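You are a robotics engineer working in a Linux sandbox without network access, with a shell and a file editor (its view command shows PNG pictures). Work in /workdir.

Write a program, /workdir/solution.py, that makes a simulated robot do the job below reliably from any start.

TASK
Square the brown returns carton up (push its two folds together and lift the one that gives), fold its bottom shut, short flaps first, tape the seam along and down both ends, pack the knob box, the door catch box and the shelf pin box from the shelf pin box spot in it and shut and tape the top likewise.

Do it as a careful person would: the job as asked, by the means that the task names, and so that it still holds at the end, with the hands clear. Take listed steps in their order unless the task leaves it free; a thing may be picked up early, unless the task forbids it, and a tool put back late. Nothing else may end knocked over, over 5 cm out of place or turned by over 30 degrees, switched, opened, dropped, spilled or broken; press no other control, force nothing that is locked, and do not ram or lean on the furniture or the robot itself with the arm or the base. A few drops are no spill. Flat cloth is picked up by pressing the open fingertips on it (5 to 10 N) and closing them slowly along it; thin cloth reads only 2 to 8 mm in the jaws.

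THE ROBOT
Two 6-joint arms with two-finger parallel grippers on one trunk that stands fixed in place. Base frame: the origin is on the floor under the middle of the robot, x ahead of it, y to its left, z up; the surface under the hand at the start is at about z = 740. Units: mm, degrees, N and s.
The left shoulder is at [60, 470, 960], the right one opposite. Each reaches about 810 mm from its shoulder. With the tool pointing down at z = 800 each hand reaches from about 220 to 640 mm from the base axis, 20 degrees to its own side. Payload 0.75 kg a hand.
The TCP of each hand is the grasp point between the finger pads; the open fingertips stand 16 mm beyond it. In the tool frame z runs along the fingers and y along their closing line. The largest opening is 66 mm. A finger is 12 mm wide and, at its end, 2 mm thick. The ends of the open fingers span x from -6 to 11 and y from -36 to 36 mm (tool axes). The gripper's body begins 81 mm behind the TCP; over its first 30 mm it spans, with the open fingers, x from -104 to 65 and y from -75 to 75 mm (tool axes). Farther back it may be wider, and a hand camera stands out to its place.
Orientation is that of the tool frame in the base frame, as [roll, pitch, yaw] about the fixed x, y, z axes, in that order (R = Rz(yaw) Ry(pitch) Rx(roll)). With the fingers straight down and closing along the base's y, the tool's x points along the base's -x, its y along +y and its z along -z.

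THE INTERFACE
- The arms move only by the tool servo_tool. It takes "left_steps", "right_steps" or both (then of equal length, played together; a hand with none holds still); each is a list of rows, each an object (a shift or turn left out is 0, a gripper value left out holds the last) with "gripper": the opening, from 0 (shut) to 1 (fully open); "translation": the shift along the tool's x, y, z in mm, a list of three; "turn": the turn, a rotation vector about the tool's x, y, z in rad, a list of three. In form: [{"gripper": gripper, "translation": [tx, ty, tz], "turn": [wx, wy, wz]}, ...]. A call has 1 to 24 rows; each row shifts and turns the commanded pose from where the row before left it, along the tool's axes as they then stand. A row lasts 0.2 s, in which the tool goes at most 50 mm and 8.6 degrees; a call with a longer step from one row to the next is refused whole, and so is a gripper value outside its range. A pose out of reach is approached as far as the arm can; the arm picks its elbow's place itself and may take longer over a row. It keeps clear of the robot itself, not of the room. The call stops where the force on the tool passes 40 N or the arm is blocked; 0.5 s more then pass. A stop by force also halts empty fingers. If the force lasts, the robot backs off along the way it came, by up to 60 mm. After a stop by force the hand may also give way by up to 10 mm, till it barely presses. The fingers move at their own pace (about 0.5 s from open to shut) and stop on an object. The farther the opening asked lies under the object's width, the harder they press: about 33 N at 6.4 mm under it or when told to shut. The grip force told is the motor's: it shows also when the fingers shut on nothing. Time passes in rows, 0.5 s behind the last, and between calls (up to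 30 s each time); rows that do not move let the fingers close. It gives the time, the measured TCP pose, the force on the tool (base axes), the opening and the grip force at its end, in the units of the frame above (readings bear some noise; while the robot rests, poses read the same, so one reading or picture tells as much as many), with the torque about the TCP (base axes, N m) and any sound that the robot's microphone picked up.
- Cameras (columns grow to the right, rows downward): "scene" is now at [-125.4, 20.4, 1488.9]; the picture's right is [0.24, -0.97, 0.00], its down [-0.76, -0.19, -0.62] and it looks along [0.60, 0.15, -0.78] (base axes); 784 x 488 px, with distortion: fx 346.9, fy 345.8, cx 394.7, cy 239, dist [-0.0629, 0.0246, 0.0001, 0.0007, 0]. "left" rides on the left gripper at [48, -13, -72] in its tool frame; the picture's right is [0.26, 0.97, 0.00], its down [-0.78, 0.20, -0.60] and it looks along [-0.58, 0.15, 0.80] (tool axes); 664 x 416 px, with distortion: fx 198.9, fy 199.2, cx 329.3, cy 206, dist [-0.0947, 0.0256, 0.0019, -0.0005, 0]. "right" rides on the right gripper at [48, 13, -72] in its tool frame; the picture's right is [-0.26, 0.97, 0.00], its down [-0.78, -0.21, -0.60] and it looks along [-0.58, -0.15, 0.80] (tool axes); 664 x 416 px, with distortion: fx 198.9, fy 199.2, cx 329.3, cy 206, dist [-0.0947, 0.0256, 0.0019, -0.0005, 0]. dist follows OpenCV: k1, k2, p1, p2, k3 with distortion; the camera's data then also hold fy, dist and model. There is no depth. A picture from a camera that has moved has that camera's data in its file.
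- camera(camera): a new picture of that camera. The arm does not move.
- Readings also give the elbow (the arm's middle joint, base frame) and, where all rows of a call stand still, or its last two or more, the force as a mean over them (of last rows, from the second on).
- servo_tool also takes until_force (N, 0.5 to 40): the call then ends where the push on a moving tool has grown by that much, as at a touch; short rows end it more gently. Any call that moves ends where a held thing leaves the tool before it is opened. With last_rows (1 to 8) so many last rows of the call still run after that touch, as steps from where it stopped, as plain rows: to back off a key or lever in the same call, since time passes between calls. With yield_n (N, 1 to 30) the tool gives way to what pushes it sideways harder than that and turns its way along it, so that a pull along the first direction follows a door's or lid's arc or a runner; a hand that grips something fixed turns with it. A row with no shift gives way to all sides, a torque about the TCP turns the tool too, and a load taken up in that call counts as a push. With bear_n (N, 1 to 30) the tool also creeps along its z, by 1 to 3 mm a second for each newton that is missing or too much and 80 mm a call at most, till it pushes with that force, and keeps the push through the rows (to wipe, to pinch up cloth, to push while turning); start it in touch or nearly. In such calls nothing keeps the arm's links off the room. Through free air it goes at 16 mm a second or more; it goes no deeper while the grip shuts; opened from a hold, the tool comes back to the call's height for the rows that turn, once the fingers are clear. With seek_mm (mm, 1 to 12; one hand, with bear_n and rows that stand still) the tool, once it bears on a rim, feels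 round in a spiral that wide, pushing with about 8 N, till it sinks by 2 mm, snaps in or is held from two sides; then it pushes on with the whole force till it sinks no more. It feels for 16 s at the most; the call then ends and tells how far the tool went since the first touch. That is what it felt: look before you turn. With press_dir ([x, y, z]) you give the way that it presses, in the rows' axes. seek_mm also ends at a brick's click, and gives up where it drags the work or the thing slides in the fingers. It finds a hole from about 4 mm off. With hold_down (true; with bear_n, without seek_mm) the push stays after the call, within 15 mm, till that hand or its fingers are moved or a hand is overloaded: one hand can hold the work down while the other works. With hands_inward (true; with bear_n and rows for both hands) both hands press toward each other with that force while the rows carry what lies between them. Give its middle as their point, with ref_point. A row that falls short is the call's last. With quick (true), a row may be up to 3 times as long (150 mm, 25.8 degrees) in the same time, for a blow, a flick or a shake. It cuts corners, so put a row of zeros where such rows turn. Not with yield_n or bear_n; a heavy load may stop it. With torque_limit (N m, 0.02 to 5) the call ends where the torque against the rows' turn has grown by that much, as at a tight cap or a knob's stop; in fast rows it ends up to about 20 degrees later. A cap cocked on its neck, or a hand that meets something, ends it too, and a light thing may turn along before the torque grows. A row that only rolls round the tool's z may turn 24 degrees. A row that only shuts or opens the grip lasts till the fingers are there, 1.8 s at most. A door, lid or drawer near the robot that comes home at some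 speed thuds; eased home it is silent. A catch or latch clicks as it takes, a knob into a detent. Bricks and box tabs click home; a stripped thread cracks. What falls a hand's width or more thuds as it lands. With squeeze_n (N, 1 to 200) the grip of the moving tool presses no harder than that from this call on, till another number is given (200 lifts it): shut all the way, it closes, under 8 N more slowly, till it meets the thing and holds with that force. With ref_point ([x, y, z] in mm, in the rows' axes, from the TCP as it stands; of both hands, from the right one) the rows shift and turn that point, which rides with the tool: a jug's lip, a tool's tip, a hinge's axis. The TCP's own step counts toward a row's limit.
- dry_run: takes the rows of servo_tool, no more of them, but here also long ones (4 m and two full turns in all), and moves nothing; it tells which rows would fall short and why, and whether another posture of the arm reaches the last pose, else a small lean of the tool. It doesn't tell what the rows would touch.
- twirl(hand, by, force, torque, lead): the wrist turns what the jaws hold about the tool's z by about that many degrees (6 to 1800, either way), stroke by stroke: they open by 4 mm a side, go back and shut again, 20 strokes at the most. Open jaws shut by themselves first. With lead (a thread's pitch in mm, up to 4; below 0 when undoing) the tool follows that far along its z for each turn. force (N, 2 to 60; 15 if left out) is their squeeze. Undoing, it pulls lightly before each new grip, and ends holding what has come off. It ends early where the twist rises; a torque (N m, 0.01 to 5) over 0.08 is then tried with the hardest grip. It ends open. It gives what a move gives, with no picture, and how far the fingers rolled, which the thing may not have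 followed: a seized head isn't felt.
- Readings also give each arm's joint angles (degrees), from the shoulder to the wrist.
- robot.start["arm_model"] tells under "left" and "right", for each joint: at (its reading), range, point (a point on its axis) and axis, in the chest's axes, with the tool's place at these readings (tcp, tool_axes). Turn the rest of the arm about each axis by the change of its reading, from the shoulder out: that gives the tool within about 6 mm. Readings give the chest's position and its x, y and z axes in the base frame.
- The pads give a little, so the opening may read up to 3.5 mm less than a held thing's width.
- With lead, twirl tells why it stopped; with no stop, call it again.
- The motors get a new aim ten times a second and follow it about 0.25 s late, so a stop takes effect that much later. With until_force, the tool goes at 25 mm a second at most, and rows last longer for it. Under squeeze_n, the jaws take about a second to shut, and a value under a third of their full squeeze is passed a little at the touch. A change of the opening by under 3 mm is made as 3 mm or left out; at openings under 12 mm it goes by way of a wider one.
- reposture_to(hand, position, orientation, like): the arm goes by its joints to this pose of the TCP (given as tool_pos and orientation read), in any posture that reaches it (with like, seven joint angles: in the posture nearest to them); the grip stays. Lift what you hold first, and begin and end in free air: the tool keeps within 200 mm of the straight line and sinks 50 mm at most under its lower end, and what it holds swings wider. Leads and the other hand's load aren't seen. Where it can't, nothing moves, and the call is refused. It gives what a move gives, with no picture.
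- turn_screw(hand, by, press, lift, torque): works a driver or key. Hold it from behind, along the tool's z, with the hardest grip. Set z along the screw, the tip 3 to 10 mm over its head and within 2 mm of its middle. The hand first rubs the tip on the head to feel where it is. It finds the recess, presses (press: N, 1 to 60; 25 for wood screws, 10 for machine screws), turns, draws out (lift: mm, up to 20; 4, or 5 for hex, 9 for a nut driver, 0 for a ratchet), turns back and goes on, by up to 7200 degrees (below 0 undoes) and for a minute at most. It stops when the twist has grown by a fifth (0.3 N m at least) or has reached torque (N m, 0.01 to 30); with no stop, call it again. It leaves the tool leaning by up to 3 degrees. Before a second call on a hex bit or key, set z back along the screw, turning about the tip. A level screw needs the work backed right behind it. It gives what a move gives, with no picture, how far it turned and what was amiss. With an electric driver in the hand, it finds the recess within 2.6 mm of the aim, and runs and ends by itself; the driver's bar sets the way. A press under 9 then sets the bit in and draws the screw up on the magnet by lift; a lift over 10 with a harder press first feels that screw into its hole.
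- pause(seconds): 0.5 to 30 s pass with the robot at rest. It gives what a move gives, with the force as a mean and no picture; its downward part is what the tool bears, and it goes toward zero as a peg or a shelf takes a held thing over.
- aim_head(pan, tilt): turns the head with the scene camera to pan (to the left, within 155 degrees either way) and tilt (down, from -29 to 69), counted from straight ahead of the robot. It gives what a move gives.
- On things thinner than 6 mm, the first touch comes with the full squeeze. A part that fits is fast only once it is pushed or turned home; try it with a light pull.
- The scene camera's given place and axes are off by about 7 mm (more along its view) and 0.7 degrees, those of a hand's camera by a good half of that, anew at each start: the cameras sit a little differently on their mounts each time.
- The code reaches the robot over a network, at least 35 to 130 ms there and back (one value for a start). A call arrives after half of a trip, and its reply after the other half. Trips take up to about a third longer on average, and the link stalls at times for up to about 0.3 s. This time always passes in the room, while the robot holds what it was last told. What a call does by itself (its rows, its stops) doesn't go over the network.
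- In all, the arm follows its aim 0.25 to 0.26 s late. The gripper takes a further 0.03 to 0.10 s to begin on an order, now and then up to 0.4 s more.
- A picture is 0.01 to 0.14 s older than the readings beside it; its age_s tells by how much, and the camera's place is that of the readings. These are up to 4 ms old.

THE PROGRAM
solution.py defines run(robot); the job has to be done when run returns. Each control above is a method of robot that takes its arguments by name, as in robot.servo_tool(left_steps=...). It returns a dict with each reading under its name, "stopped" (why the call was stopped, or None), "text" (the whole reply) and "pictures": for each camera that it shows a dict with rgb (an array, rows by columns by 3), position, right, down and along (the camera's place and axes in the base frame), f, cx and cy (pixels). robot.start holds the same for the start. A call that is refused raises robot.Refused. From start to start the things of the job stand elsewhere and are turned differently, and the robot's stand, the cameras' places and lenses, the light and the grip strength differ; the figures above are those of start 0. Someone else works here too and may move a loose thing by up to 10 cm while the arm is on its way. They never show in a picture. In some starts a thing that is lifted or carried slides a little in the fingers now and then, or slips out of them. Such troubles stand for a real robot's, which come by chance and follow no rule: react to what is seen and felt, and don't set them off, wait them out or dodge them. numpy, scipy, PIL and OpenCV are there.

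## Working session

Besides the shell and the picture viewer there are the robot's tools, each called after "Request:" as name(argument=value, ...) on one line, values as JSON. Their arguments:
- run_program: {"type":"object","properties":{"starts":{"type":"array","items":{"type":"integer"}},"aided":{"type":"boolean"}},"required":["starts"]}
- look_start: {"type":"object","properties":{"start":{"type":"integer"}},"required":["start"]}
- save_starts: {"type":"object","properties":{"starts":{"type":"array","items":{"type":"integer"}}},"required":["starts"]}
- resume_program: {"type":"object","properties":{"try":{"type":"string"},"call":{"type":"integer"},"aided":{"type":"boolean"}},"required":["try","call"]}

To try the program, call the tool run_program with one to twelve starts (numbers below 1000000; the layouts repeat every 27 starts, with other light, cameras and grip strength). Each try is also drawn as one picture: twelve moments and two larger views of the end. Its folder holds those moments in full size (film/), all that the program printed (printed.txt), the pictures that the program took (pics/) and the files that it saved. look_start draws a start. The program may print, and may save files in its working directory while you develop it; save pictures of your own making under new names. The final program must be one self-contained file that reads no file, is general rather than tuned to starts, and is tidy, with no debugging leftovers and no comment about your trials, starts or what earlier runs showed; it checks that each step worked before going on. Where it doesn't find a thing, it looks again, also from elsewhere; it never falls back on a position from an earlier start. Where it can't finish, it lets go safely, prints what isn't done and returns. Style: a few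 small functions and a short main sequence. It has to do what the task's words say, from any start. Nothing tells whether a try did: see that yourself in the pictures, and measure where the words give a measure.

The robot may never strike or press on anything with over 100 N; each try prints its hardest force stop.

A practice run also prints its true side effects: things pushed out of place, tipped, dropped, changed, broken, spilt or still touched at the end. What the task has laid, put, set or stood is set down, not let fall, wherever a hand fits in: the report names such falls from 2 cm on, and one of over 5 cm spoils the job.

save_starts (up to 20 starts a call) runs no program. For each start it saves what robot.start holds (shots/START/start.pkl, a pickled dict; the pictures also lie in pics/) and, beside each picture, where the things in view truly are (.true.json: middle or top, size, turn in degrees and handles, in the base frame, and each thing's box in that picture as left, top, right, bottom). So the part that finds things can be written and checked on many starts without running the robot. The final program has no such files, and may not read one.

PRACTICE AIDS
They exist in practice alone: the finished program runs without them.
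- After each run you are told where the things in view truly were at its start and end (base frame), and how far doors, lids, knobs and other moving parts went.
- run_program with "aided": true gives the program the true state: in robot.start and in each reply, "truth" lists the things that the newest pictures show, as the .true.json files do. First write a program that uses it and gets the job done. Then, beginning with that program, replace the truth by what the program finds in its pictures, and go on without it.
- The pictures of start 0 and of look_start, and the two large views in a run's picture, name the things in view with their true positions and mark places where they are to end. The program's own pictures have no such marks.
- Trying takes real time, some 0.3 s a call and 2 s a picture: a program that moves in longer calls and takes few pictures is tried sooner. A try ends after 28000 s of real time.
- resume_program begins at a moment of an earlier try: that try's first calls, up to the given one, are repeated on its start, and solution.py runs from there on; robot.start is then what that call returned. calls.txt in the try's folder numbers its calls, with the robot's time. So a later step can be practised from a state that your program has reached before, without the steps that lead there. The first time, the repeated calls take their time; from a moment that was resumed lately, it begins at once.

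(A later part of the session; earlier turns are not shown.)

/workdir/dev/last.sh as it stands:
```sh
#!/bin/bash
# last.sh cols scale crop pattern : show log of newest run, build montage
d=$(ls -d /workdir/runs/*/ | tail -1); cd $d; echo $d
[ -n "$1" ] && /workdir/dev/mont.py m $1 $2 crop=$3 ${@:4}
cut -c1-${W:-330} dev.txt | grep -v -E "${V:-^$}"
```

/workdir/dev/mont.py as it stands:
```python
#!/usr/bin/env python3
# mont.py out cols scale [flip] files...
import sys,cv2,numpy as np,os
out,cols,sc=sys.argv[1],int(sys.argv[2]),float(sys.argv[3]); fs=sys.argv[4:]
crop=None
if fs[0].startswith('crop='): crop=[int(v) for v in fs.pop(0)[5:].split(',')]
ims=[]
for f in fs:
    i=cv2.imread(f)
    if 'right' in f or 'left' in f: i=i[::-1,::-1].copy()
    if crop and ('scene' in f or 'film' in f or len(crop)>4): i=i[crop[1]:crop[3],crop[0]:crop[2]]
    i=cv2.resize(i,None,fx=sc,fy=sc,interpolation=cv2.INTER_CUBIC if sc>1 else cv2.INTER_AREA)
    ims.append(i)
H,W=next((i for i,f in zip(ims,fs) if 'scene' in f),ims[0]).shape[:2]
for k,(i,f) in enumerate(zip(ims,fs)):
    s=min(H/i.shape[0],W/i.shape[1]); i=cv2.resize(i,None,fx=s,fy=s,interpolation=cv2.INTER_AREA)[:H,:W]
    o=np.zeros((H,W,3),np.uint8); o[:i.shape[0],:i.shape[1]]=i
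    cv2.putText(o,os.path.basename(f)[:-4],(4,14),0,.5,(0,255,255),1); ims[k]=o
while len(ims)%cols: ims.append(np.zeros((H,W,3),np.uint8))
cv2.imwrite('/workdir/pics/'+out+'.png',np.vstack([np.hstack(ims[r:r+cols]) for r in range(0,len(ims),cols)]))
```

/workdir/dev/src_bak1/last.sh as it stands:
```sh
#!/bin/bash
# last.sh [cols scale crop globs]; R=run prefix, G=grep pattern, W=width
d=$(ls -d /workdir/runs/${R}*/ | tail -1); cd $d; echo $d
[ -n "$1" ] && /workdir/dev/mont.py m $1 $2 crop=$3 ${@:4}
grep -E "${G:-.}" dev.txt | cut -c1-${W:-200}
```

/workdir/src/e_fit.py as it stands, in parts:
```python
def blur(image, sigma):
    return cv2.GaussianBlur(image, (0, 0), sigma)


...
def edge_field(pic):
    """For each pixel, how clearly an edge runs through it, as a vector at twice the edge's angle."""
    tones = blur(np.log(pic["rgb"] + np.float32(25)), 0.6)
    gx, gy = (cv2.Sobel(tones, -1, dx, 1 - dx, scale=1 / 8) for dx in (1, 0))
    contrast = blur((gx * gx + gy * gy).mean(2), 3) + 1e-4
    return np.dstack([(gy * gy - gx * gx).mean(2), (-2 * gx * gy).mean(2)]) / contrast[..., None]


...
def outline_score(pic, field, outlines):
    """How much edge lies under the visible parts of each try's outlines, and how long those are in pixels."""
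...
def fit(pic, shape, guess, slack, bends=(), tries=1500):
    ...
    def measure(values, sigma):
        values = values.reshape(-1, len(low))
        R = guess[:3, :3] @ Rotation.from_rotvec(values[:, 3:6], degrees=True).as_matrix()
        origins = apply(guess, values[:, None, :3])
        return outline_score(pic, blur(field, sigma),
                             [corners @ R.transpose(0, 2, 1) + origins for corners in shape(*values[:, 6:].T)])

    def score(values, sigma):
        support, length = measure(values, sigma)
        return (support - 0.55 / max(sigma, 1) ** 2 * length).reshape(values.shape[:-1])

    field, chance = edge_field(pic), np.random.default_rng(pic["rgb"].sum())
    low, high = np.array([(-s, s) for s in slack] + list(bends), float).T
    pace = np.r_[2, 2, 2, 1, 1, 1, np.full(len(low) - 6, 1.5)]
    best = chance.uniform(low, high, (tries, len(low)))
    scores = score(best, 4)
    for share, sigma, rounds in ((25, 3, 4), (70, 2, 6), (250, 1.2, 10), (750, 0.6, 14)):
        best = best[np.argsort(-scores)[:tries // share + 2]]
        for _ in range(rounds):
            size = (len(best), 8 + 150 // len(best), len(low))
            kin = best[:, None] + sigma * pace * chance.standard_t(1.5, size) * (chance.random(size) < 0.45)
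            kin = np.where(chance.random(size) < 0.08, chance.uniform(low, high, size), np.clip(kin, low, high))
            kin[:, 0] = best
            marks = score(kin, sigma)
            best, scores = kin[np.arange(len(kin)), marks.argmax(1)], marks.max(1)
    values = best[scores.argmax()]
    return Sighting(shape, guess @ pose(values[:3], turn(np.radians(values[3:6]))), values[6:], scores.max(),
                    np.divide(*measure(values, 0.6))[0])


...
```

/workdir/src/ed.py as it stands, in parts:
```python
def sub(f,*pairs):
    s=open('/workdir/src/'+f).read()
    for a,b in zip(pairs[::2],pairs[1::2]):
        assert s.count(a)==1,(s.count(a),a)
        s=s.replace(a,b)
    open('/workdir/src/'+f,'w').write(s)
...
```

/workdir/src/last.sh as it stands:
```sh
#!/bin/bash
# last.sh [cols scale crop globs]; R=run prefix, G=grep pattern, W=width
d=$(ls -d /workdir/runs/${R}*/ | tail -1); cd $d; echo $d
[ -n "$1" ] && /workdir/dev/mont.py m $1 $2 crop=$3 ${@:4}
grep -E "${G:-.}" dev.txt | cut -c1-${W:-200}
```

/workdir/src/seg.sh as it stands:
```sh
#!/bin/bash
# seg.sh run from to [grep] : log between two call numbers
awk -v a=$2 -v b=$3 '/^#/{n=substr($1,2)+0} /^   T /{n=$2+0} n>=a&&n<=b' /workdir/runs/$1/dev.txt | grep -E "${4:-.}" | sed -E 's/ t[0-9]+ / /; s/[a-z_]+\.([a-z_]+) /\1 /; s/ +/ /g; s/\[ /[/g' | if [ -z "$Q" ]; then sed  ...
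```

```bash
cd /workdir/src; cat h_main.py x_log.py y_dev.py; cat lib.py ed.py 2>/dev/null || ls . ../dev
```

```text
def is_surveyed(rig):
    return rig.agreement > 0.3


def is_clear(rig):
    return all(is_parked(find_box(rig, name)) for name in BOXES)


def is_square(rig):
    return find_sleeve(rig)[1] > 80


def is_standing(rig):
    pic = rig.look()
    return fit_carton(pic, BOTTOM_UP).score > fit_sleeve(pic).score


def short_flaps_are_in(rig, rim):
    """They are partly hidden then, so ask whether the picture is explained about as well with them folded."""
    pic = rig.look()
    free = fit_carton(pic, rim)
    bends = [(76, 100) if n in (2, 4) else (bend, bend) for n, bend in enumerate(free.bends)]
    return fit(pic, free.shape, free.place, (3, 3, 0, 0, 0, 1), bends).score > free.score - 55


def long_flaps_are_in(rig, rim):
    return min(find_carton(rig, rim)[1][::2]) > 35


def is_taped(rig, rim):
    """Whether tape runs along the whole seam and down the near end and, as the right hand sees it, the far end."""
    place = find_carton(rig, rim, shut=True)[0]
    seam, end = [(along, rim + 2) for along in range(-110, 111, 20)], vec(*((124, rim - down) for down in (8, 25, 41)))
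    tints = list(tape_tint(rig.look(), place, [*seam, *end]))
    tints += list(tape_tint(rig.look_from("right", BEYOND_CARTON), place, end * (-1, 1)))
    return min(tints) > 0.1


def is_top_up(rig):
    return find_turned_carton(rig)[0] == -180


def is_splayed(rig):
    return max(find_carton(rig, TOP_UP)[1][::2]) < -12


def is_packed(rig, name):
    """Whether the left hand's camera sees the box in the carton."""
    place = rig.carton.place
    pic = rig.look_from("left", OVER_CARTON)
    spot = colour_spot(pic, HUES[name], place[:2, 3] - (80, 100), place[:2, 3] + (80, 100), TABLE + 40)
    return fit(pic, box_shape(BOXES[name]), pose(spot - 30 * Z), (55, 55, 4, 0, 0, 200), tries=5000).support > 0.7


STEPS = [
    ("measure the arms and cameras", survey, is_surveyed),
    ("make room on the table", clear_table, is_clear),
    ("square the carton up", square_up, is_square),
    ("stand it bottom up", stand_up, is_standing),
    ("fold the short bottom flaps", fold_short_flaps, short_flaps_are_in, BOTTOM_UP),
    ("fold the long bottom flaps", fold_long_flaps, long_flaps_are_in, BOTTOM_UP),
    ("tape the bottom", tape_seam, is_taped, BOTTOM_UP),
    ("turn it top up", turn_top_up, is_top_up),
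    ("spread the long top flaps", splay_flaps, is_splayed),
    *((f"pack the {name}", pack, is_packed, name) for name in BOXES),
    ("fold the short top flaps", fold_short_flaps, short_flaps_are_in, TOP_UP),
    ("fold the long top flaps", fold_long_flaps, long_flaps_are_in, TOP_UP),
    ("tape the top", tape_seam, is_taped, TOP_UP),
]


def recover(rig, hand):
    """Put down what the hand carries, or let go of what it pinches, and bring it to rest."""
    arm = rig.arms[hand]
    arm.restart(rig.reply)
    if hand in rig.put_down and rig.width(hand) > 15:
        rig.nudge({hand: np.clip(1090 - arm.wanted[2, 3], 0, 220 if hand == "left" else 120) * Z}, speed=80)
        rig.anchor(hand, arm.q)
        rig.put_down[hand]()
    elif 1.5 < rig.width(hand) < 15:
        rig.stay(hand, grip=0.6)
    rig.put_down.pop(hand, None)
    with suppress(Trouble):
        while arm.wanted[2, 3] < 980:
            rig.nudge({hand: 60 * Z})
    rig.anchor(hand, REST[hand])


def attempt(rig, what, step, check, *arguments):
    """Carry a step out, several times if need be, and tell whether it has worked."""
    for _ in range(4):
        try:
            step(rig, *arguments)
        except Trouble as trouble:
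            print(f"{what}: {trouble}")
            for hand in HANDS:
                with suppress(Trouble):
                    recover(rig, hand)
        with suppress(Trouble):
            if not rig.put_down and check(rig, *arguments):
                return True
    return False


def run(robot):
    rig = Rig(robot)
    for number, step in enumerate(STEPS):
        if not attempt(rig, *step):
            print("Not done:", "; ".join(what for what, *_ in STEPS[number:]))
            return
    print("The carton is packed and taped.")


def true_carton(t):
    f,l=t['carton'],t['left wall']; P=placed(*f['centre'][:2],f['yaw']%180); n=P[:3,1]
    return shifted(P,n*87*np.sign(n@(l['centre']-P[:3,3])))
def true_roller(t):
    g=t['red tape gun']; P=true_carton(t); c,h=apply(inv(P),[g['centre'],g['handles'][0]]); d=c-h
    psi=np.arctan2(-d[2],d[0])-np.arctan2(17,93.5); R=rot(Y,np.degrees(psi))@rot(X,-90); r=c+R@ROLLER; r[1]+=d[1]*1.5
    return r-(0,0,t['carton']['centre'][2]+53-TABLE),round(np.degrees(psi))


import pickle, glob, sys, traceback, time
np.set_printoptions(precision=1, suppress=True, linewidth=220)
def say(*a):
    with open('dev.txt','a') as f: f.write(' '.join(map(str,a))+'\n')
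def load(h,q):
    T,P,A=chain(h,q); m=.79*.75*(P[2]-P[0])+.74*(.38*P[2]+.62*P[4]-P[0])+.96*(P[4]+125*T[:3,2]-P[0])
    return 9.81e-3*A[1]@np.cross(m,-Z)
def caller():
    n=[f.name for f in traceback.extract_stack() if f.name not in('call','play','go','look','caller','_truth','fit','locate','search','<lambda>','<listcomp>','<genexpr>','<dictcomp>')]
    return '.'.join(n[-2:])
class DevRig(Rig):
    n=0
    def begin(s):
        s.truth={}; s.pics=[]; s.log=[]; s.note(s.robot.start)
    def note(s,r):
        s.fresh={t['name'].replace('brown returns ','').replace('carton ',''):t for t in r.get('truth') or []}; s.truth.update(s.fresh)
    def call(s,name,**k):
        s.n+=1; r=super().call(name,**k); s.note(r)
        s.log.append((s.n,name,k,{a:b for a,b in r.items() if a not in('pictures','truth','text')}))
        for h in HANDS:
            if h+'_steps' in k or k.get('hand')==h:
                T=s.at(h); W=s.arms[h].wanted; q=read_joints(r,h); e=T[:3,3]-W[:3,3]
                if len(k.get(h+'_steps',()))==24 and np.abs(e).max()>15 and not r['stopped']: continue
                say(f"#{s.n} t{r['t']:.0f} {caller()} {h[0]} p{T[:3,3].round().astype(int)} e{e.round().astype(int)} a{gap(T,W)[1]:.0f} F{np.round(r.get(h+'_mean force',r[h+'_wrist_force'])).astype(int)} g{r[h+'_grip_width']} q{q.round().astype(int)} L{load(h,q):.1f}".replace('  ',' ').replace('  ',' ').replace('[ ','['))
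        known=('stops so far','stopped','text','t','truth','pictures','taken')
        ex={a:b for a,b in r.items() if not a.startswith(('left_','right_','chest','head pan','left joints allow','right joints allow','stopped')) and a not in known}
        if r['stopped'] or ex: say('    !!',s.n,(r['stopped'] or '')[:150],str(ex)[:200])
        return r
    def look(s,camera='scene'):
        p=super().look(camera); name=f'p{s.n:03d}_{s.step}_{camera}.png'; cv2.imwrite(name,p['rgb'][:,:,::-1])
        s.pics.append(dict({k:v for k,v in p.items() if k!='rgb'},file=name,n=s.n,truth=s.fresh,why=caller(),step=s.step,hands={h:s.at(h) for h in HANDS},qs={h:read_joints(s.reply,h)+s.arms[h].offsets for h in HANDS}))
        p['dev']=s.pics[-1]
        if camera=='scene' and s.fresh: s.state()
        if 'roll' in caller() and 'red tape gun' in s.fresh and 'true_roller' in globals(): say('      roller',*true_roller(s.truth))
        return p
    def play(s,rows,options):
        n=FILM.get(caller().split('.')[-1])
        if not n: return super().play(rows,options)
        for i in range(0,max(map(len,rows.values())),n):
            super().play({h:r[i:i+n] for h,r in rows.items()},options)
            for c in FILM.get('cams',('scene',)): s.look(c)
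    def state(s):
        f=s.fresh; out=[]
        for k in ('carton','red tape gun',*BOXES):
            if k in f: t=f[k]; out.append(f"{k[:3]}{np.array(t.get('centre',t.get('top'))).astype(int).tolist()}{t.get('yaw',0):.0f}/{t.get('tilt','')}".replace(' ',''))
        if 'left wall' in f: out.append(f"th{f['left wall']['now']:.0f}")
        out+=[''.join(w[0] for w in k.split()[:2])+f"={t['now']:.0f}" for k,t in sorted(f.items(),key=lambda a:a[0].split()[::-1]) if 'flap' in k]
        line=' '.join(o for o in out if o not in getattr(s,'last',''))
        if line: say('   T',s.n,line)
        s.last=out
def run(robot):
    if RESUME:
        rig=DevRig.__new__(DevRig); d=pickle.load(open(glob.glob(f'/workdir/runs/{RESUME[0]}*')[0]+f'/ck_{RESUME[1]}.pkl','rb'))
        arms=d.pop('arms'); rig.__dict__.update(d); rig.robot=robot; rig.arms={h:Arm.__new__(Arm) for h in HANDS}; rig.pics=[]; rig.log=[]; rig.carton=None
        for h in HANDS: rig.arms[h].__dict__.update(arms[h])
    else:
        rig=DevRig(robot); rig.begin()
    steps=PLAN(); names=[s[0] for s in steps]
    try:
        for name,f,*a in steps[names.index(RESUME[1]) if RESUME else 0:]:
            rig.step=name; say(f'== {name} at call {rig.n} cpu {time.process_time():.0f}')
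            pickle.dump(dict({k:v for k,v in rig.__dict__.items() if k not in('robot','pics','log','carton')},arms={h:a_.__dict__ for h,a_ in rig.arms.items()}),open(f'ck_{name}.pkl','wb'))
            if name==STOP: break
            DO(rig,f,*a)
        rig.step='end'; rig.look(); say('== finished',rig.n)
    except Exception:
        say('EXC',repr(sys.exc_info()[1]),[(x.name,x.lineno) for x in traceback.extract_tb(sys.exc_info()[2])]); rig.step='exc'; rig.look()
    pickle.dump(rig.log,open('log.pkl','wb')); pickle.dump(rig.pics,open('pics.pkl','wb'))
RESUME=STOP=None; FILM={}
class Abort(Exception): pass
LIMIT=2
def DO(rig,what,step,check,*a):
    n=[0]
    def st(*a):
        n[0]+=1
        if n[0]>LIMIT: raise Abort(what)
        try: step(*a)
        except Trouble as e: say('TROUBLE',rig.n,str(e)[:200],[x.name for x in traceback.extract_tb(e.__traceback__)][1:]); raise
    def ck(*a):
        try: r=check(*a)
        except Trouble as e: say('TROUBLE in check',e); r=False
        say('CHECK',rig.step,r); return r or check.__name__ in LAX
    if not attempt(rig,what,st,ck,*a): raise Abort(what)
LAX=()
NAMES='survey clear square stand short1 long1 tape1 flip splay pack1 pack2 pack3 short2 long2 tape2'.split()
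def PLAN(): return [(n,*s) for n,s in zip(NAMES,STEPS)]
_fit,_tint=fit,tape_tint
def fit(pic,shape,guess,slack,bends=(),tries=1500):
    f=_fit(pic,shape,guess,slack,bends,tries)
    say('   fit',caller(),f.place[:3,3].round().astype(int),'%.1f'%np.degrees(np.arctan2(f.place[1,0],f.place[0,0])),f.bends.round().astype(int),'d%.0f/%.0f'%gap(guess,f.place),'s%.0f q%.2f'%f[3:])
    pic['dev'].setdefault('fits',[]).append((guess,slack,bends,tries,f[1:])); return f
def tape_tint(*a):
    r=_tint(*a); say('   tint',(100*r).astype(int)); return r
def print(*a): say('PRINT',*a)
import glob,pickle,sys,os,time
for f in sorted(glob.glob('/workdir/src/[a-h]_*.py')): exec(compile(open(f).read(),f,'exec'))
np.set_printoptions(precision=2,suppress=True,linewidth=200)
def load(run,pat=''):
    d=glob.glob(f'/workdir/runs/{run}' if '_' in run else f'/workdir/runs/{run}*')[0]
    P=[p for p in pickle.load(open(d+'/pics.pkl','rb')) if pat in p['file']]
    for p in P:
        p['rgb']=cv2.imread(d+'/'+p['file'])[:,:,::-1].copy(); p['run']=os.path.basename(d)
    return P
def sheet(ims,cols,name='m'):
    ims=list(ims); H=max(i.shape[0] for i in ims); W=max(i.shape[1] for i in ims)
    ims=[cv2.copyMakeBorder(i,0,H-i.shape[0],0,W-i.shape[1],0) for i in ims]
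    while len(ims)%cols: ims.append(0*ims[0])
    cv2.imwrite(f'/workdir/pics/{name}.png',np.vstack([np.hstack(ims[r:r+cols]) for r in range(0,len(ims),cols)])[:,:,::-1])
def _e(o,t,r): return vec(*o),pose(t,turn(np.radians(r)))
E25={'left':_e((.64,.08,-.1,-.17,-1.19,3.15),(2.7,-2.8,-5.2),(-.3,-.03,-.09)),'right':_e((-1.16,-.12,0,1.54,1.51,-.4),(.6,2.2,-2.3),(-.46,-.17,-.13)),'scene':_e([0]*6,(.8,-.6,7.7),(-.73,.39,-.36))}
def fix25(P):
    for p in P: p['pose']=true_pose(p,*E25[p['camera']])
    return P
def draw(p,segs,k=3,pad=25,col=(0,255,0),more=()):
    im=cv2.resize(p['rgb'],None,fx=k,fy=k,interpolation=cv2.INTER_CUBIC); al=[]
    for S,c in ((segs,col),)+tuple(more):
        for a,b in S:
            uv=(project(p,np.linspace(a,b,8))+.5)*k-.5; al.append(uv); cv2.polylines(im,[(uv*8).astype(np.int32)],False,c,1,cv2.LINE_AA,3)
    al=np.vstack(al); x0,y0=np.maximum(al.min(0)-pad*k,0).astype(int); x1,y1=(al.max(0)+pad*k).astype(int)
    return im[y0:y1,x0:x1]
def wire(T,size):
    C=np.array([(x,y,z) for x in(-.5,.5) for y in(-.5,.5) for z in(0,1)]); W=apply(T,C*size)
    return [(W[i],W[j]) for i in range(8) for j in range(i) if abs(C[i]-C[j]).sum()==1]
def load6(run):
    P=load(run); mounts={}
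    for p in P:
        p['told']=p['pose']=told_pose(p); h=p['camera']
        if h in HANDS:
            p['mount']=mounts.setdefault(h,inv(read_pose(p['reply'],h))@p['pose']); p['joints']=nearest_posture(h,p['told']@inv(p['mount']),p['joints'][h])
    return P
import json
def shot(s):
    p=dict(pickle.load(open(f'/workdir/shots/{s}/start.pkl','rb'))['pictures']['scene'],camera='scene',file=str(s)); p['told']=p['pose']=told_pose(p)
    f=glob.glob(f'/workdir/shots/{s}/pics/*scene*.true.json'); t=json.load(open(f[0])) if f else []
    p['truth']={x['name'].replace('brown returns ','').replace('carton ',''):x for x in (t if isinstance(t,list) else t['things'])}; return p
yw=lambda T:np.degrees(np.arctan2(T[1,0],T[0,0]))
def true_state(T):
    """('sleeve',pose,angle) or (rim,pose,[skew,near,right,far,left])"""
    l=T.get('left wall'); f=T.get('carton')
    if not l: return None
    ax=np.array(l['axis'])
    if abs(ax[2])<.05: return 'sleeve',placed(*(2*np.array(l['centre'])-l['pivot'])[:2],np.degrees(np.arctan2(ax[1],ax[0]))-90)@pose((-120,0,0)),[l['now']]
    if abs(ax[2])<.995 or not f: return None
    z=f['centre'][2]
    if min(abs(z-876),abs(z-792))>4: return None
    P=placed(*f['centre'][:2],f['yaw']%180); n=P[:3,1]; P=placed(*(np.array(l['centre'])-122*P[:3,0])[:2],f['yaw']%180)
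    names=[f'{k} bottom flap' for k in('front','right','back','left')] if z>830 else [f'{k} top flap' for k in('back','right','front','left')]
    return BOTTOM_UP if z>830 else TOP_UP,P,[l['now']-90]+[T[k]['now'] if k in T else np.nan for k in names]
def segs(shape,P,b=()): return [(u,v) for c in shape(*[np.array([x]) for x in b]) for w in [apply(P,c[0])] for u,v in zip(w,np.roll(w,-1,0))]
def sub(f,*pairs):
    s=open('/workdir/src/'+f).read()
    for a,b in zip(pairs[::2],pairs[1::2]):
        assert s.count(a)==1,(s.count(a),a)
        s=s.replace(a,b)
    open('/workdir/src/'+f,'w').write(s)
def put(f,new):
    """replace top-level defs (or add them before the marker '#@')"""
    import re
    s=open('/workdir/src/'+f).read()
    for d in re.split(r'\n\n\n(?=def |class )',new.strip('\n')):
        name=re.match(r'(def|class) (\w+)',d).group(0)
        m=re.search(r'^'+name+r'\b.*?(?=\n\n\n|\n*\Z)',s,re.S|re.M)
        if m: s=s[:m.start()]+d+s[m.end():]; at=m.start()+len(d)
        else:
            at=locals().get('at',len(s.rstrip('\n'))); s=s[:at]+'\n\n\n'+d+s[at:]; at+=3+len(d)
    open('/workdir/src/'+f,'w').write(s)
def cut(f,*names):
    import re
    s=open('/workdir/src/'+f).read()
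    for n in names:
        s,k=re.subn(r'\n\n\ndef '+n+r'\b.*?(?=\n\n\n|\n*\Z)','',s,1,re.S); assert k,n
    open('/workdir/src/'+f,'w').write(s)
```

```bash
cd /workdir/src; for s in 12 5; do echo "--- $s"; cat /workdir/runs/050_start$s/printed.txt | tail -5; tail -4 /workdir/runs/050_start$s/dev.txt | cut -c1-200; tail -2 /workdir/runs/050_start$s/calls.txt | cut -c1-200; ls /workdir/runs/050_start$s | grep -v '^p[0-9]'; done; dmesg 2>/dev/null | tail -5; cat /sys/fs/cgroup/memory.events /sys/fs/cgroup/memory.max /sys/fs/cgroup/memory.peak 2>/dev/null; df -h /workdir | tail -1
```

```text
--- 12
#292 t697 slide.drag r p[445 -81 947] e[3 -3 1] a2 F[-3 -5 10] g0.0 q[47 25 81 -6 50 1] L8.5
#293 t702 drag.rest l p[370 471 1076] e[-1 1 4] a1 F[7 -1 5] g0.0 q[0 -23 112 -1 70 -3] L3.2
#293 t702 drag.rest r p[341 -602 1077] e[-1 -1 5] a2 F[7 -3 3] g0.0 q[-24 -23 113 -4 68 0] L3.2
   T 294 car[304,1,876]-86/90 red[511,-504,769]31/0
293 701.5 s servo_tool
294 701.5 s camera
calls.txt
ck_clear.pkl
ck_flip.pkl
ck_long1.pkl
ck_short1.pkl
ck_square.pkl
ck_stand.pkl
ck_survey.pkl
ck_tape1.pkl
dev.txt
film
film.png
pics
printed.txt
solution.py
--- 5
   fit short_flaps_are_in.fit_carton [404  12 740] 90.2 [ 1  1 96  2 96] d42/20 s1001 q1.55
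   fit ck.short_flaps_are_in [403  12 740] 90.0 [ 1  1 95  2 97] d0/0 s1013 q1.56
CHECK short1 True
== long1 at call 178 cpu 135
178 364.1 s camera
179 373.1 s camera
calls.txt
ck_clear.pkl
ck_long1.pkl
ck_short1.pkl
ck_square.pkl
ck_stand.pkl
ck_survey.pkl
dev.txt
film
film.png
pics
printed.txt
solution.py
/dev/vda        252G  3.8G   78G   5% /
```

```bash
cd /workdir/src; cat > /tmp/e.py <<'E'
from ed import *
sub('e_fit.py',"    scores = score(best, 4)\n","    scores = np.concatenate([score(some, 4) for some in np.array_split(best, tries // 250)])\n",
"            marks = score(kin, sigma)\n","            marks = np.concatenate([score(some, sigma) for some in np.array_split(kin, len(kin) // 40 + 1)])\n",
"outline_score(pic, blur(field, sigma),","outline_score(pic, fields[sigma],",
"""    field, chance = edge_field(pic), np.random.default_rng(pic["rgb"].sum())
""","""    field, chance = edge_field(pic), np.random.default_rng(pic["rgb"].sum())
    fields = {sigma: blur(field, sigma) for sigma in (4, 3, 2, 1.2, 0.6)}
""")
E
./py /tmp/e.py; ./py /tmp/t.py; for s in 0 26; do R=050_start$s G='^==|TROUBLE|CHECK.*False|EXC|tint|!! [0-9]+ [a-zA-Z]' W=170 ./last.sh; done
```

```text
5.536009073257446 232.748 MB
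/workdir/runs/050_start0/
== survey at call 0 cpu 0
== clear at call 31 cpu 20
== square at call 92 cpu 60
== stand at call 160 cpu 98
== short1 at call 172 cpu 119
== long1 at call 182 cpu 139
    !! 197 stopped in row 15 (left hand): the arm was blocked; the commanded pose is now the measured one {}
TROUBLE 197 stopped in row 15 (left hand): the arm was blocked; the commanded pose is now the measured one ['fold_long_flaps', 'bend_flaps', 'go', 'play', 'play']
CHECK long1 False
TROUBLE 202 the right hand cannot reach [ 498.  114. 1058.] ['fold_long_flaps', 'slide', 'tow', 'come_down', 'hover', 'posture', 'nearest_posture']
CHECK long1 False
EXC Abort('fold the long bottom flaps') [('run', 1294), ('DO', 1313), ('attempt', 1201), ('st', 1306)]
/workdir/runs/050_start26/
== survey at call 0 cpu 0
== clear at call 31 cpu 19
TROUBLE 52 the door catch box has been moved ['clear_table', 'pick_box', 'confirm_box', 'confirm']
CHECK clear False
    !! 78 stopped in row 5 (left hand): the force on the tool passed its limit at 47 N (the readings are from after the stop); the commanded pose is now the mea {}
TROUBLE 78 stopped in row 5 (left hand): the force on the tool passed its limit at 47 N (the readings are from after the stop); the commanded pose is now the measured one
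TROUBLE in check the knob box is not to be seen
CHECK clear False
EXC Abort('make room on the table') [('run', 1294), ('DO', 1313), ('attempt', 1201), ('st', 1306)]
```

```bash
cd /workdir/src; ./seg.sh 050_start0 160 206 | cut -c1-150; ls /workdir/runs/050_start0/ | grep -E '^p(1[7-9]|2)'
```

```text
 T 160 red[428,-511,769]-14/0
 fit fit_sleeve [348 199 740] 89.4 [1] d234/1 s198 q0.76
 fit fit_sleeve [392 -1 740] 89.8 [90] d42/0 s1049 q1.75
CHECK square True
== stand at call 160 cpu 98
 fit fit_sleeve [346 -108 740] 89.4 [1] d122/1 s185 q0.76
 fit fit_sleeve [392 0 740] 89.7 [89] d43/0 s1036 q1.74
#162 hover l p[395 159 959] e[0 1 -1] a1 F[1 1 3] g30.1 L6.8
#162 hover r p[393 -161 959] e[-1 0 -1] a0 F[2 1 3] g29.4 L6.7
 T 163 bb=0 fb=0 rb=0 bt=0 ft=0 rt=-0
 fit confirm [392 -1 740] 89.7 [89] d0/0 s1076 q1.79
 fit confirm [392 -1 740] 89.7 [89] d0/0 s1076 q1.79
#164 come_down l p[395 158 829] e[0 -1 0] a1 F[-5 1 4] g30.1 L7.6
#164 come_down r p[392 -161 828] e[-2 0 0] a0 F[-5 -3 5] g29.4 L7.4
#165 turn_over l p[396 140 828] e[1 2 -1] a0 F[-6 8 6] g30.1 L7.7
#165 turn_over r p[394 -143 827] e[1 -2 -1] a0 F[-7 -8 6] g29.4 L7.6
#166 stay l p[398 140 828] e[3 1 0] a0 F[-6 20 5] g29.8 L7.7
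#166 stay r p[396 -143 827] e[2 -1 -1] a1 F[-6 -21 6] g29.1 L7.6
#168 turn_over l p[399 150 886] e[-1 0 -1] a1 F[-4 17 3] g30.1 L7.5
#168 turn_over r p[402 -130 884] e[2 0 -2] a0 F[-5 -21 3] g29.4 L7.6
#169 turn_over l p[400 151 877] e[0 1 2] a1 F[-9 19 10] g30.1 L7.5
#169 turn_over r p[402 -129 879] e[2 1 5] a1 F[-5 -22 9] g29.1 L7.6
#170 nudge l p[399 167 873] e[-1 1 -2] a0 F[7 -2 -6] g30.1 L7.4
#170 nudge r p[398 -145 874] e[-2 1 -1] a1 F[6 3 -7] g29.4 L7.5
#171 rest l p[372 470 1077] e[1 0 4] a1 F[2 0 -3] g30.1 L3.3
#171 rest r p[344 -600 1079] e[2 1 6] a1 F[2 0 -3] g29.4 L3.4
 T 172 car[325,11,876]-89/90 red[428,-511,769]-14/0
 fit fit_carton [408 11 740] 91.1 [2 1 -2 2 2] d41/19 s1014 q1.64
 fit fit_sleeve [261 190 740] 89.4 [1] d269/1 s187 q0.73
 fit fit_sleeve [458 15 740] 90.7 [89] d45/1 s392 q1.03
CHECK stand True
== short1 at call 172 cpu 119
 fit fit_carton [408 11 740] 90.6 [1 1 -1 0 1] d41/19 s1050 q1.69
#174 hover l p[406 197 981] e[0 -1 2] a0 F[-7 5 -2] g0.0 L7.1
#174 hover r p[410 -176 980] e[0 0 1] a0 F[-8 -6 -2] g0.0 L7.5
 T 175 bb=0 fb=0 rb=0 bt=-0 ft=1 rt=-0
 fit confirm [408 11 740] 90.7 [1 1 -1 0 1] d0/0 s1028 q1.66
 fit confirm [408 11 740] 90.8 [1 1 -1 0 1] d0/0 s1029 q1.66
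#176 come_down l p[407 196 981] e[1 -2 3] a0 F[-5 4 -1] g0.0 L7.1
#176 come_down r p[409 -175 980] e[0 1 2] a0 F[-5 -4 -2] g0.0 L7.5
#177 bend_flaps r p[407 -88 909] e[-2 7 5] a1 F[8 14 3] g0.0 L8.8
#178 stay l p[408 109 930] e[1 -8 25] a4 F[3 -7 8] g0.0 L8.2
#178 stay r p[407 -88 909] e[-2 7 5] a1 F[8 13 2] g0.0 L8.7
#180 bend_flaps l p[409 108 966] e[2 -1 0] a0 F[1 -2 -4] g0.0 L8.4
#180 bend_flaps r p[412 -85 968] e[3 2 2] a0 F[9 10 0] g0.0 L8.8
#181 rest l p[370 471 1074] e[-1 1 1] a0 F[7 0 4] g0.0 L3.3
#181 rest r p[345 -602 1077] e[3 -1 4] a1 F[7 -2 5] g0.0 L3.4
 T 182 car[323,12,876]-88/90 red[428,-511,769]-14/0 lb=74
 fit fit_carton [406 14 740] 91.4 [0 2 92 0 90] d44/19 s1006 q1.73
 fit short_flaps_are_in [406 14 740] 91.4 [0 2 95 0 86] d0/0 s1037 q1.75
CHECK short1 True
== long1 at call 182 cpu 139
 fit fit_carton [406 13 740] 91.6 [1 1 98 1 86] d43/18 s1009 q1.71
#184 hover r p[324 -36 1057] e[1 1 0] a0 F[-8 -10 -5] g52.5 L8.2
 T 185 bb=1 fb=0 rb=91 bt=0 ft=1 rt=-0
 fit confirm [406 13 740] 91.4 [1 1 98 1 86] d1/0 s825 q1.50
 fit confirm [406 13 740] 91.2 [1 1 98 1 86] d1/0 s826 q1.50
#186 come_down r p[325 -35 1041] e[1 1 -3] a0 F[5 7 5] g52.5 L8.2
#187 tow r p[324 -22 1001] e[2 1 1] a0 F[2 2 4] g52.5 L8.4
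#188 stay r p[323 -22 1001] e[1 1 0] a0 F[-1 -3 3] g2.6 L8.4
#189 tow r p[362 -159 1001] e[0 0 0] a0 F[-2 -2 -4] g2.2 L7.3
#190 stay r p[363 -160 1001] e[1 -1 0] a0 F[-3 -2 -4] g52.2 L7.3
#191 tow r p[373 -168 1044] e[1 1 0] a0 F[-2 -2 -6] g52.2 L7.4
#192 rest r p[342 -602 1077] e[0 0 4] a0 F[7 -3 4] g52.2 L3.4
 T 193 car[347,-135,876]-48/90 red[428,-511,769]-14/0
 fit fit_carton [411 -81 740] 131.7 [1 1 96 3 79] d51/22 s952 q1.49
#194 hover l p[521 28 998] e[-1 -1 2] a0 F[-11 7 -2] g0.0 L10.4
#194 hover r p[295 -180 999] e[-1 3 -1] a0 F[0 1 5] g0.0 L4.2
 T 195 th89 bb=1 fb=1 lb=74 rb=91 bt=1 ft=1 lt=0 rt=-0
 fit confirm [411 -81 740] 131.5 [1 1 96 3 79] d1/0 s810 q1.35
 fit confirm [411 -81 740] 131.5 [1 1 96 3 79] d1/0 s810 q1.35
#196 come_down l p[521 27 998] e[0 -2 3] a0 F[-7 5 -1] g0.0 L10.4
#196 come_down r p[295 -180 998] e[-1 3 -2] a0 F[-1 0 3] g0.0 L4.2
#197 bend_flaps l p[511 8 988] e[78 57 46] a10 F[-1 0 3] g0.0 L10.1
#197 bend_flaps r p[371 -107 943] e[-13 -2 -2] a3 F[-1 -1 -4] g0.0 L6.8
 !! 197 stopped in row 15 (left hand): the arm was blocked; the commanded pose is now the measured one {}
TROUBLE 197 stopped in row 15 (left hand): the arm was blocked; the commanded pose is now the measured one ['fold_long_flaps', 'bend_flaps', 'go', 'pl
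PRINT fold the long bottom flaps: stopped in row 15 (left hand): the arm was blocked; the commanded pose is now the measured one
#198 anchor l p[369 472 1075] e[-2 2 2] a1 F[6 -1 5] g0.0 L3.3
#199 nudge r p[372 -107 1010] e[1 0 5] a1 F[0 -1 -6] g0.0 L6.6
#200 anchor r p[342 -601 1075] e[0 0 3] a0 F[8 -3 2] g0.0 L3.4
 T 201 car[395,138,876]-61/90 red[428,-511,769]-14/0 she[461,360,757]-90/0 bb=4 fb=0 rb=90 bt=4 lt=1
 fit fit_carton [533 -134 740] 89.0 [1 -28 61 62 87] d164/21 s209 q0.83
CHECK long1 False
 fit fit_carton [456 148 740] 117.8 [10 69 16 -17 6] d185/8 s221 q0.82
TROUBLE 202 the right hand cannot reach [498. 114. 1058.] ['fold_long_flaps', 'slide', 'tow', 'come_down', 'hover', 'posture', 'nearest_posture']
PRINT fold the long bottom flaps: the right hand cannot reach [498. 114. 1058.]
#203 anchor l p[371 469 1071] e[0 -1 -2] a1 F[-7 0 -4] g0.0 L3.3
#204 anchor r p[342 -602 1070] e[0 -1 -2] a0 F[-7 2 -4] g0.0 L3.4
 fit fit_carton [459 149 740] 118.5 [10 18 73 -13 6] d187/9 s215 q0.80
CHECK long1 False
EXC Abort('fold the long bottom flaps') [('run', 1294), ('DO', 1313), ('attempt', 1201), ('st', 1306)]
p172_stand_scene.png
p173_short1_scene.png
p175_short1_scene.png
p182_short1_scene.png
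p183_long1_scene.png
p185_long1_scene.png
p193_long1_scene.png
p195_long1_scene.png
p201_long1_scene.png
p202_long1_scene.png
p205_long1_scene.png
p206_exc_scene.png
```

```bash
cd /workdir/runs/050_start0; ls film; sed -n 195,206p calls.txt; /workdir/dev/mont.py m 3 1.3 crop=150,60,560,380 p182_short1_scene.png p195_long1_scene.png p201_long1_scene.png; cd /workdir/src; ./seg.sh 050_start26 31 90 '^ *T|TROUBLE|#' | cut -c1-130
```

```text
00_0s.png
01_77s.png
02_123s.png
03_168s.png
04_224s.png
05_270s.png
06_282s.png
07_308s.png
08_381s.png
09_420s.png
10_455s.png
11_471s.png
195 431.8 s camera
196 437.5 s servo_tool
197 441.2 s servo_tool
198 444.7 s reposture_to
199 445.8 s servo_tool
200 448.1 s reposture_to
201 448.1 s camera
202 454.8 s camera
203 462.8 s reposture_to
204 463.6 s reposture_to
205 463.7 s camera
206 470.9 s camera
#31 anchor r p[344 -603 1084] e[2 -2 11] a2 F[2 0 -1] g66.0 L3.2
#35 hover l p[330 249 851] e[-4 -1 1] a0 F[1 -1 3] g66.0 L5.3
#36 pick_box l p[329 249 827] e[-4 -1 1] a0 F[1 -2 5] g66.0 L5.4
#38 pick_box l p[333 251 775] e[-2 0 -1] a1 F[0 -2 4] g66.0 L5.9
#39 stay l p[334 251 774] e[-1 0 -2] a0 F[0 0 6] g54.4 L5.9
#40 nudge l p[336 249 824] e[2 -2 0] a0 F[0 0 -8] g54.4 L5.6
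#41 set_box l p[546 352 786] e[1 -4 10] a1 F[-12 0 11] g54.4 L8.9
#42 set_box l p[544 358 786] e[-1 2 -5] a1 F[0 -1 -7] g54.4 L8.9
#43 set_box l p[548 359 785] e[3 3 9] a0 F[-13 3 17] g54.4 L8.9
#44 stay l p[548 359 786] e[3 2 10] a0 F[3 -1 3] g61.6 L8.9
#45 nudge l p[546 360 808] e[1 3 -3] a0 F[0 1 -4] g61.2 L8.9
#46 rest l p[372 470 1074] e[1 0 2] a0 F[7 0 3] g61.2 L3.2
 T 47 car[425,-39,742]-73/0 kno[540,356,789]-90/0 doo[526,341,755]151/0
#50 hover l p[530 340 849] e[2 0 -1] a1 F[-9 3 2] g66.0 L8.1
#51 pick_box l p[529 341 822] e[1 1 4] a0 F[0 3 9] g66.0 L8.1
TROUBLE 52 the door catch box has been moved ['clear_table', 'pick_box', 'confirm_box', 'confirm']
#53 nudge l p[525 340 868] e[-4 -1 -14] a2 F[0 1 -5] g66.0 L8.0
#54 nudge l p[527 340 928] e[-2 -1 -14] a1 F[1 0 -4] g66.0 L7.8
#55 nudge l p[527 341 987] e[-2 0 -15] a1 F[1 0 -5] g66.0 L7.7
#56 anchor l p[372 470 1076] e[1 0 3] a1 F[6 0 4] g66.0 L3.2
#57 anchor r p[343 -602 1072] e[1 -1 0] a0 F[1 -1 3] g66.0 L3.3
 T 58 kno[545,370,780]-87/27 doo[515,334,755]153/0
#75 hover l p[519 331 851] e[2 -3 1] a0 F[-8 2 1] g66.0 L7.9
#76 pick_box l p[519 332 823] e[1 -2 5] a1 F[1 1 10] g66.0 L8.0
#78 pick_box l p[540 335 815] e[21 1 47] a6 F[1 1 4] g66.0 L8.2
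TROUBLE 78 stopped in row 5 (left hand): the force on the tool passed its limit at 47 N (the readings are from after the stop); th
#79 nudge l p[539 336 875] e[-1 1 -1] a1 F[0 1 -5] g66.0 L7.9
#80 nudge l p[540 336 935] e[0 1 -1] a1 F[0 1 -4] g66.0 L7.8
#81 nudge l p[541 336 994] e[1 0 -2] a1 F[2 0 -5] g66.0 L7.7
#82 anchor l p[371 470 1075] e[0 0 3] a0 F[8 -1 3] g66.0 L3.2
#83 anchor r p[342 -602 1075] e[0 0 2] a0 F[1 0 -5] g66.0 L3.2
 T 84 kno[573,373,775]-93/20 doo[518,331,755]152/0
TROUBLE in check the knob box is not to be seen
```

View /workdir/pics/m.png

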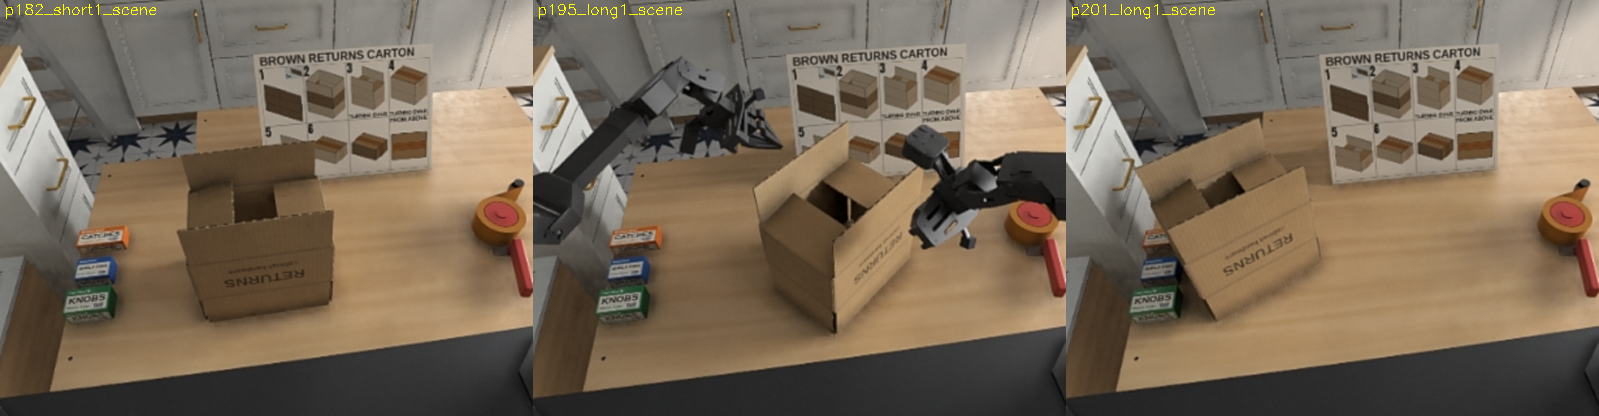

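```bash
cd /workdir/src; for s in 2 19; do R=050_start$s G='^==|TROUBLE|CHECK.*False|EXC|tint|!! [0-9]+ [a-zA-Z]' W=170 ./last.sh; done;  R=050_start12 G='TROUBLE|CHECK.*False|EXC|tint|!! [0-9]+ [a-zA-Z]' W=170 ./last.sh; grep -h -E 'stay [lr] .*' /workdir/runs/050_*/dev.txt | awk '{print}' | grep -E 'bend_flaps.stay' | cut -c1-120
```

```text
/workdir/runs/050_start26/
== survey at call 0 cpu 0
== clear at call 31 cpu 19
TROUBLE 52 the door catch box has been moved ['clear_table', 'pick_box', 'confirm_box', 'confirm']
CHECK clear False
    !! 78 stopped in row 5 (left hand): the force on the tool passed its limit at 47 N (the readings are from after the stop); the commanded pose is now the mea {}
TROUBLE 78 stopped in row 5 (left hand): the force on the tool passed its limit at 47 N (the readings are from after the stop); the commanded pose is now the measured one
TROUBLE in check the knob box is not to be seen
CHECK clear False
EXC Abort('make room on the table') [('run', 1294), ('DO', 1313), ('attempt', 1201), ('st', 1306)]
/workdir/runs/050_start19/
== survey at call 0 cpu 0
== clear at call 31 cpu 19
== square at call 92 cpu 58
== stand at call 152 cpu 92
== short1 at call 164 cpu 114
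== long1 at call 174 cpu 134
== tape1 at call 194 cpu 165
   tint [29 38 43 48 54 58 62 64 66 68 68 68 52 51 51]
   tint [80 81 84]
== flip at call 274 cpu 193
== splay at call 312 cpu 282
== pack1 at call 322 cpu 299
== pack2 at call 340 cpu 317
== pack3 at call 374 cpu 346
== short2 at call 392 cpu 363
== long2 at call 402 cpu 382
== tape2 at call 423 cpu 411
   tint [56 59 61 64 67 68 69 68 69 69 69 69 54 55 56]
TROUBLE in check the right hand cannot reach [ 301. -398. 1293.]
CHECK tape2 False
== finished 503
/workdir/runs/050_start12/
   tint [16 25 32 37 43 48 53 58 60 61 64 65 52 58 61]
   tint [88 88 89]
#178 t364 bend_flaps.stay l p[408 109 930] e[1 -8 25] a4 F[3 -7 8] g0.0 q[41 24 82 12 62 133] L8.2
#178 t364 bend_flaps.stay r p[407 -88 909] e[-2 7 5] a1 F[8 13 2] g0.0 q[45 30 77 9 63 132] L8.7
#172 t355 bend_flaps.stay l p[404 107 908] e[-2 -6 4] a1 F[8 -12 1] g0.0 q[43 27 82 8 63 127] L8.3
#172 t355 bend_flaps.stay r p[404 -92 907] e[-2 6 3] a1 F[9 15 2] g0.0 q[46 29 79 5 63 132] L8.6
#192 t432 bend_flaps.stay l p[438 -44 943] e[10 5 1] a2 F[8 -2 12] g0.0 q[46 40 60 32 52 120] L10.1
#192 t432 bend_flaps.stay r p[381 -105 947] e[1 0 2] a1 F[-3 -1 13] g0.0 q[52 9 109 -12 26 15] L6.8
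#170 t353 bend_flaps.stay l p[397 106 909] e[-1 -6 5] a1 F[8 -12 3] g0.0 q[44 26 84 7 66 128] L8.2
#170 t353 bend_flaps.stay r p[398 -95 908] e[-1 5 4] a1 F[8 13 2] g0.0 q[46 28 80 8 64 129] L8.5
#190 t432 bend_flaps.stay l p[434 -50 940] e[6 3 -2] a1 F[2 0 9] g0.0 q[46 42 59 32 56 120] L10.1
#190 t432 bend_flaps.stay r p[381 -109 946] e[1 -1 1] a0 F[-1 0 11] g0.0 q[51 8 109 -10 27 13] L6.7
#318 t802 bend_flaps.stay l p[538 13 892] e[-3 -7 9] a2 F[-13 6 5] g0.0 q[35 57 38 30 68 114] L10.9
#318 t802 bend_flaps.stay r p[273 -10 886] e[14 -5 4] a2 F[5 1 10] g0.0 q[60 20 106 35 26 119] L7.5
#398 t1038 bend_flaps.stay l p[406 109 826] e[0 -5 5] a2 F[5 -9 4] g0.0 q[43 33 88 9 54 124] L8.5
#398 t1038 bend_flaps.stay r p[409 -95 829] e[4 2 8] a2 F[5 11 4] g0.0 q[46 35 84 7 52 127] L8.8
#419 t1115 bend_flaps.stay l p[426 -52 855] e[3 3 -3] a1 F[5 -3 8] g0.0 q[47 47 66 38 46 110] L10.2
#419 t1115 bend_flaps.stay r p[380 -114 862] e[7 -4 0] a2 F[-3 -1 9] g0.0 q[52 17 116 -29 13 32] L7.0
#212 t440 bend_flaps.stay l p[397 108 910] e[-3 -7 6] a2 F[7 -11 3] g0.0 q[46 25 84 3 63 130] L8.2
#212 t440 bend_flaps.stay r p[395 -89 912] e[-2 7 7] a1 F[8 13 4] g0.0 q[45 27 80 11 64 130] L8.4
#232 t518 bend_flaps.stay l p[435 -50 941] e[5 2 -1] a1 F[2 2 9] g0.0 q[48 41 58 27 53 122] L10.1
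#232 t518 bend_flaps.stay r p[381 -107 943] e[0 0 -2] a0 F[1 3 10] g0.0 q[50 9 109 -9 28 16] L6.7
#389 t995 bend_flaps.stay l p[535 13 893] e[-4 -7 10] a1 F[-16 9 4] g0.0 q[37 57 37 25 67 117] L10.9
#389 t995 bend_flaps.stay r p[264 -1 888] e[7 1 6] a1 F[5 2 8] g0.0 q[60 20 105 40 27 119] L7.6
#489 t1271 bend_flaps.stay l p[403 102 825] e[-2 -7 4] a1 F[4 -9 3] g0.0 q[46 34 87 3 52 128] L8.6
#489 t1271 bend_flaps.stay r p[397 -95 827] e[-1 7 6] a1 F[6 11 2] g0.0 q[45 34 86 12 51 128] L8.6
#510 t1354 bend_flaps.stay l p[435 -51 856] e[3 0 -3] a1 F[-1 3 8] g0.0 q[48 48 62 33 46 112] L10.3
#510 t1354 bend_flaps.stay r p[384 -104 860] e[2 1 -3] a0 F[-4 -4 8] g0.0 q[51 18 113 -25 14 34] L7.2
#174 t347 bend_flaps.stay l p[400 111 909] e[-1 -7 5] a1 F[8 -12 3] g0.0 q[44 26 84 7 63 131] L8.2
#174 t347 bend_flaps.stay r p[403 -88 908] e[-2 6 4] a1 F[9 13 2] g0.0 q[44 29 78 11 67 135] L8.6
```

```bash
cd /workdir/src; ./seg.sh 050_start19 492 503 | cut -c1-150; grep -E '^#(49[5-9]|50)' /workdir/runs/050_start19/dev.txt | cut -c1-150; R=050_start2/ G='^==|TROUBLE|CHECK.*False|EXC|tint|!! [0-9]+ [a-zA-Z]' W=170; grep -E "$G" /workdir/runs/050_start2/dev.txt | cut -c1-170
```

```text
#494 put_gun r p[559 -533 1342] e[167 75 344] a156 F[6 0 -2] g21.6 L5.5
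 !! 494 {'right hand out of reach, approached as far as the arm can': "row 1 (row 1: the arm can't take that pose from this posture; short by 6.0 mm a
#495 put_gun r p[558 -534 1347] e[166 75 543] a157 F[1 1 -3] g21.6 L5.5
 !! 495 {'right hand out of reach, approached as far as the arm can': "row 1 (row 1: the arm can't take that pose from this posture; short by 20.0 mm 
#496 put_gun r p[558 -534 1347] e[148 33 569] a105 F[-1 0 -3] g21.6 L5.5
 !! 496 {'right hand out of reach, approached as far as the arm can': "row 1 (row 1: the arm can't take that pose from this posture; short by 10.0 mm 
#497 stay r p[557 -533 1351] e[147 33 573] a105 F[1 0 -2] g65.6 L5.5
 !! 497 {'heard': 'thud'}
#498 rest r p[243 -562 1284] e[-99 39 211] a109 F[2 4 5] g65.6 L-0.4
 T 499 car[459,-19,792]-48/90 kno[419,-58,766]-49/0 doo[371,-101,762]-48/0 she[389,-87,799]-49/13
 fit fit_carton [401 -85 740] 131.4 [-1 90 90 90 90] d55/21 s420 q1.07
 tint [56 59 61 64 67 68 69 68 69 69 69 69 54 55 56]
#501 look_from r p[304 -402 1294] e[-260 -180 350] a167 F[-6 -2 -6] g65.6 L-0.0
 !! 501 {'right hand out of reach, approached as far as the arm can': 'row 8 (row 8: joint 6 at its end (1 is at the shoulder); short by 9.0 mm and 3.
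TROUBLE in check the right hand cannot reach [301. -398. 1293.]
CHECK tape2 False
== finished 503
#50 t98 pick_box.hover l p[414 154 849] e[0 -2 -1] a0 F[-7 6 1] g66.0 q[37 28 92 11 58 -73] L8.0
#495 t1268 tape_seam.put_gun r p[558 -534 1347] e[166 75 543] a157 F[1 1 -3] g21.6 q[-5 -10 90 81 -3 10] L5.5
#496 t1269 tape_seam.put_gun r p[558 -534 1347] e[148 33 569] a105 F[-1 0 -3] g21.6 q[-5 -10 90 82 -3 9] L5.5
#497 t1271 put_gun.stay r p[557 -533 1351] e[147 33 573] a105 F[1 0 -2] g65.6 q[-5 -10 90 80 -3 14] L5.5
#498 t1276 put_gun.rest r p[243 -562 1284] e[-99 39 211] a109 F[2 4 5] g65.6 q[-80 -55 146 -57 -82 56] L-0.4
#501 t1286 is_taped.look_from r p[304 -402 1294] e[-260 -180 350] a167 F[-6 -2 -6] g65.6 q[14 -60 131 -154 -9 164] L-0.0
== survey at call 0 cpu 0
== clear at call 31 cpu 20
== square at call 102 cpu 66
== stand at call 194 cpu 121
== short1 at call 206 cpu 144
== long1 at call 216 cpu 164
== tape1 at call 236 cpu 195
   tint [28 36 46 51 55 58 63 69 69 70 72 74 64 56 50]
   tint [0 0 0]
CHECK tape1 False
== flip at call 317 cpu 223
TROUBLE 350 the carton does not stay where it is put ['turn_top_up', 'slide']
CHECK flip False
== splay at call 383 cpu 381
== pack1 at call 393 cpu 399
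TROUBLE 398 the knob box has been moved ['pack', 'pick_box', 'confirm_box', 'confirm']
CHECK pack1 False
== pack2 at call 424 cpu 428
== pack3 at call 458 cpu 458
    !! 468 stopped in row 7 (left hand): the held thing left the tool; the commanded pose is now the measured one {'heard': 'thud'}
TROUBLE 468 stopped in row 7 (left hand): the held thing left the tool; the commanded pose is now the measured one ['pack', 'set_box', 'go', 'play', 'play']
== short2 at call 483 cpu 476
== long2 at call 493 cpu 496
== tape2 at call 514 cpu 528
TROUBLE 521 the right hand cannot reach [ 737. -714.  870.] ['tape_seam', 'take_gun', 'hover', 'posture', 'nearest_posture']
   tint [ -4  -4  -5  -6  -8 -10 -11 -10 -10  -8 -10  11  13  18  39]
   tint [-1  0  3]
CHECK tape2 False
== finished 531
```

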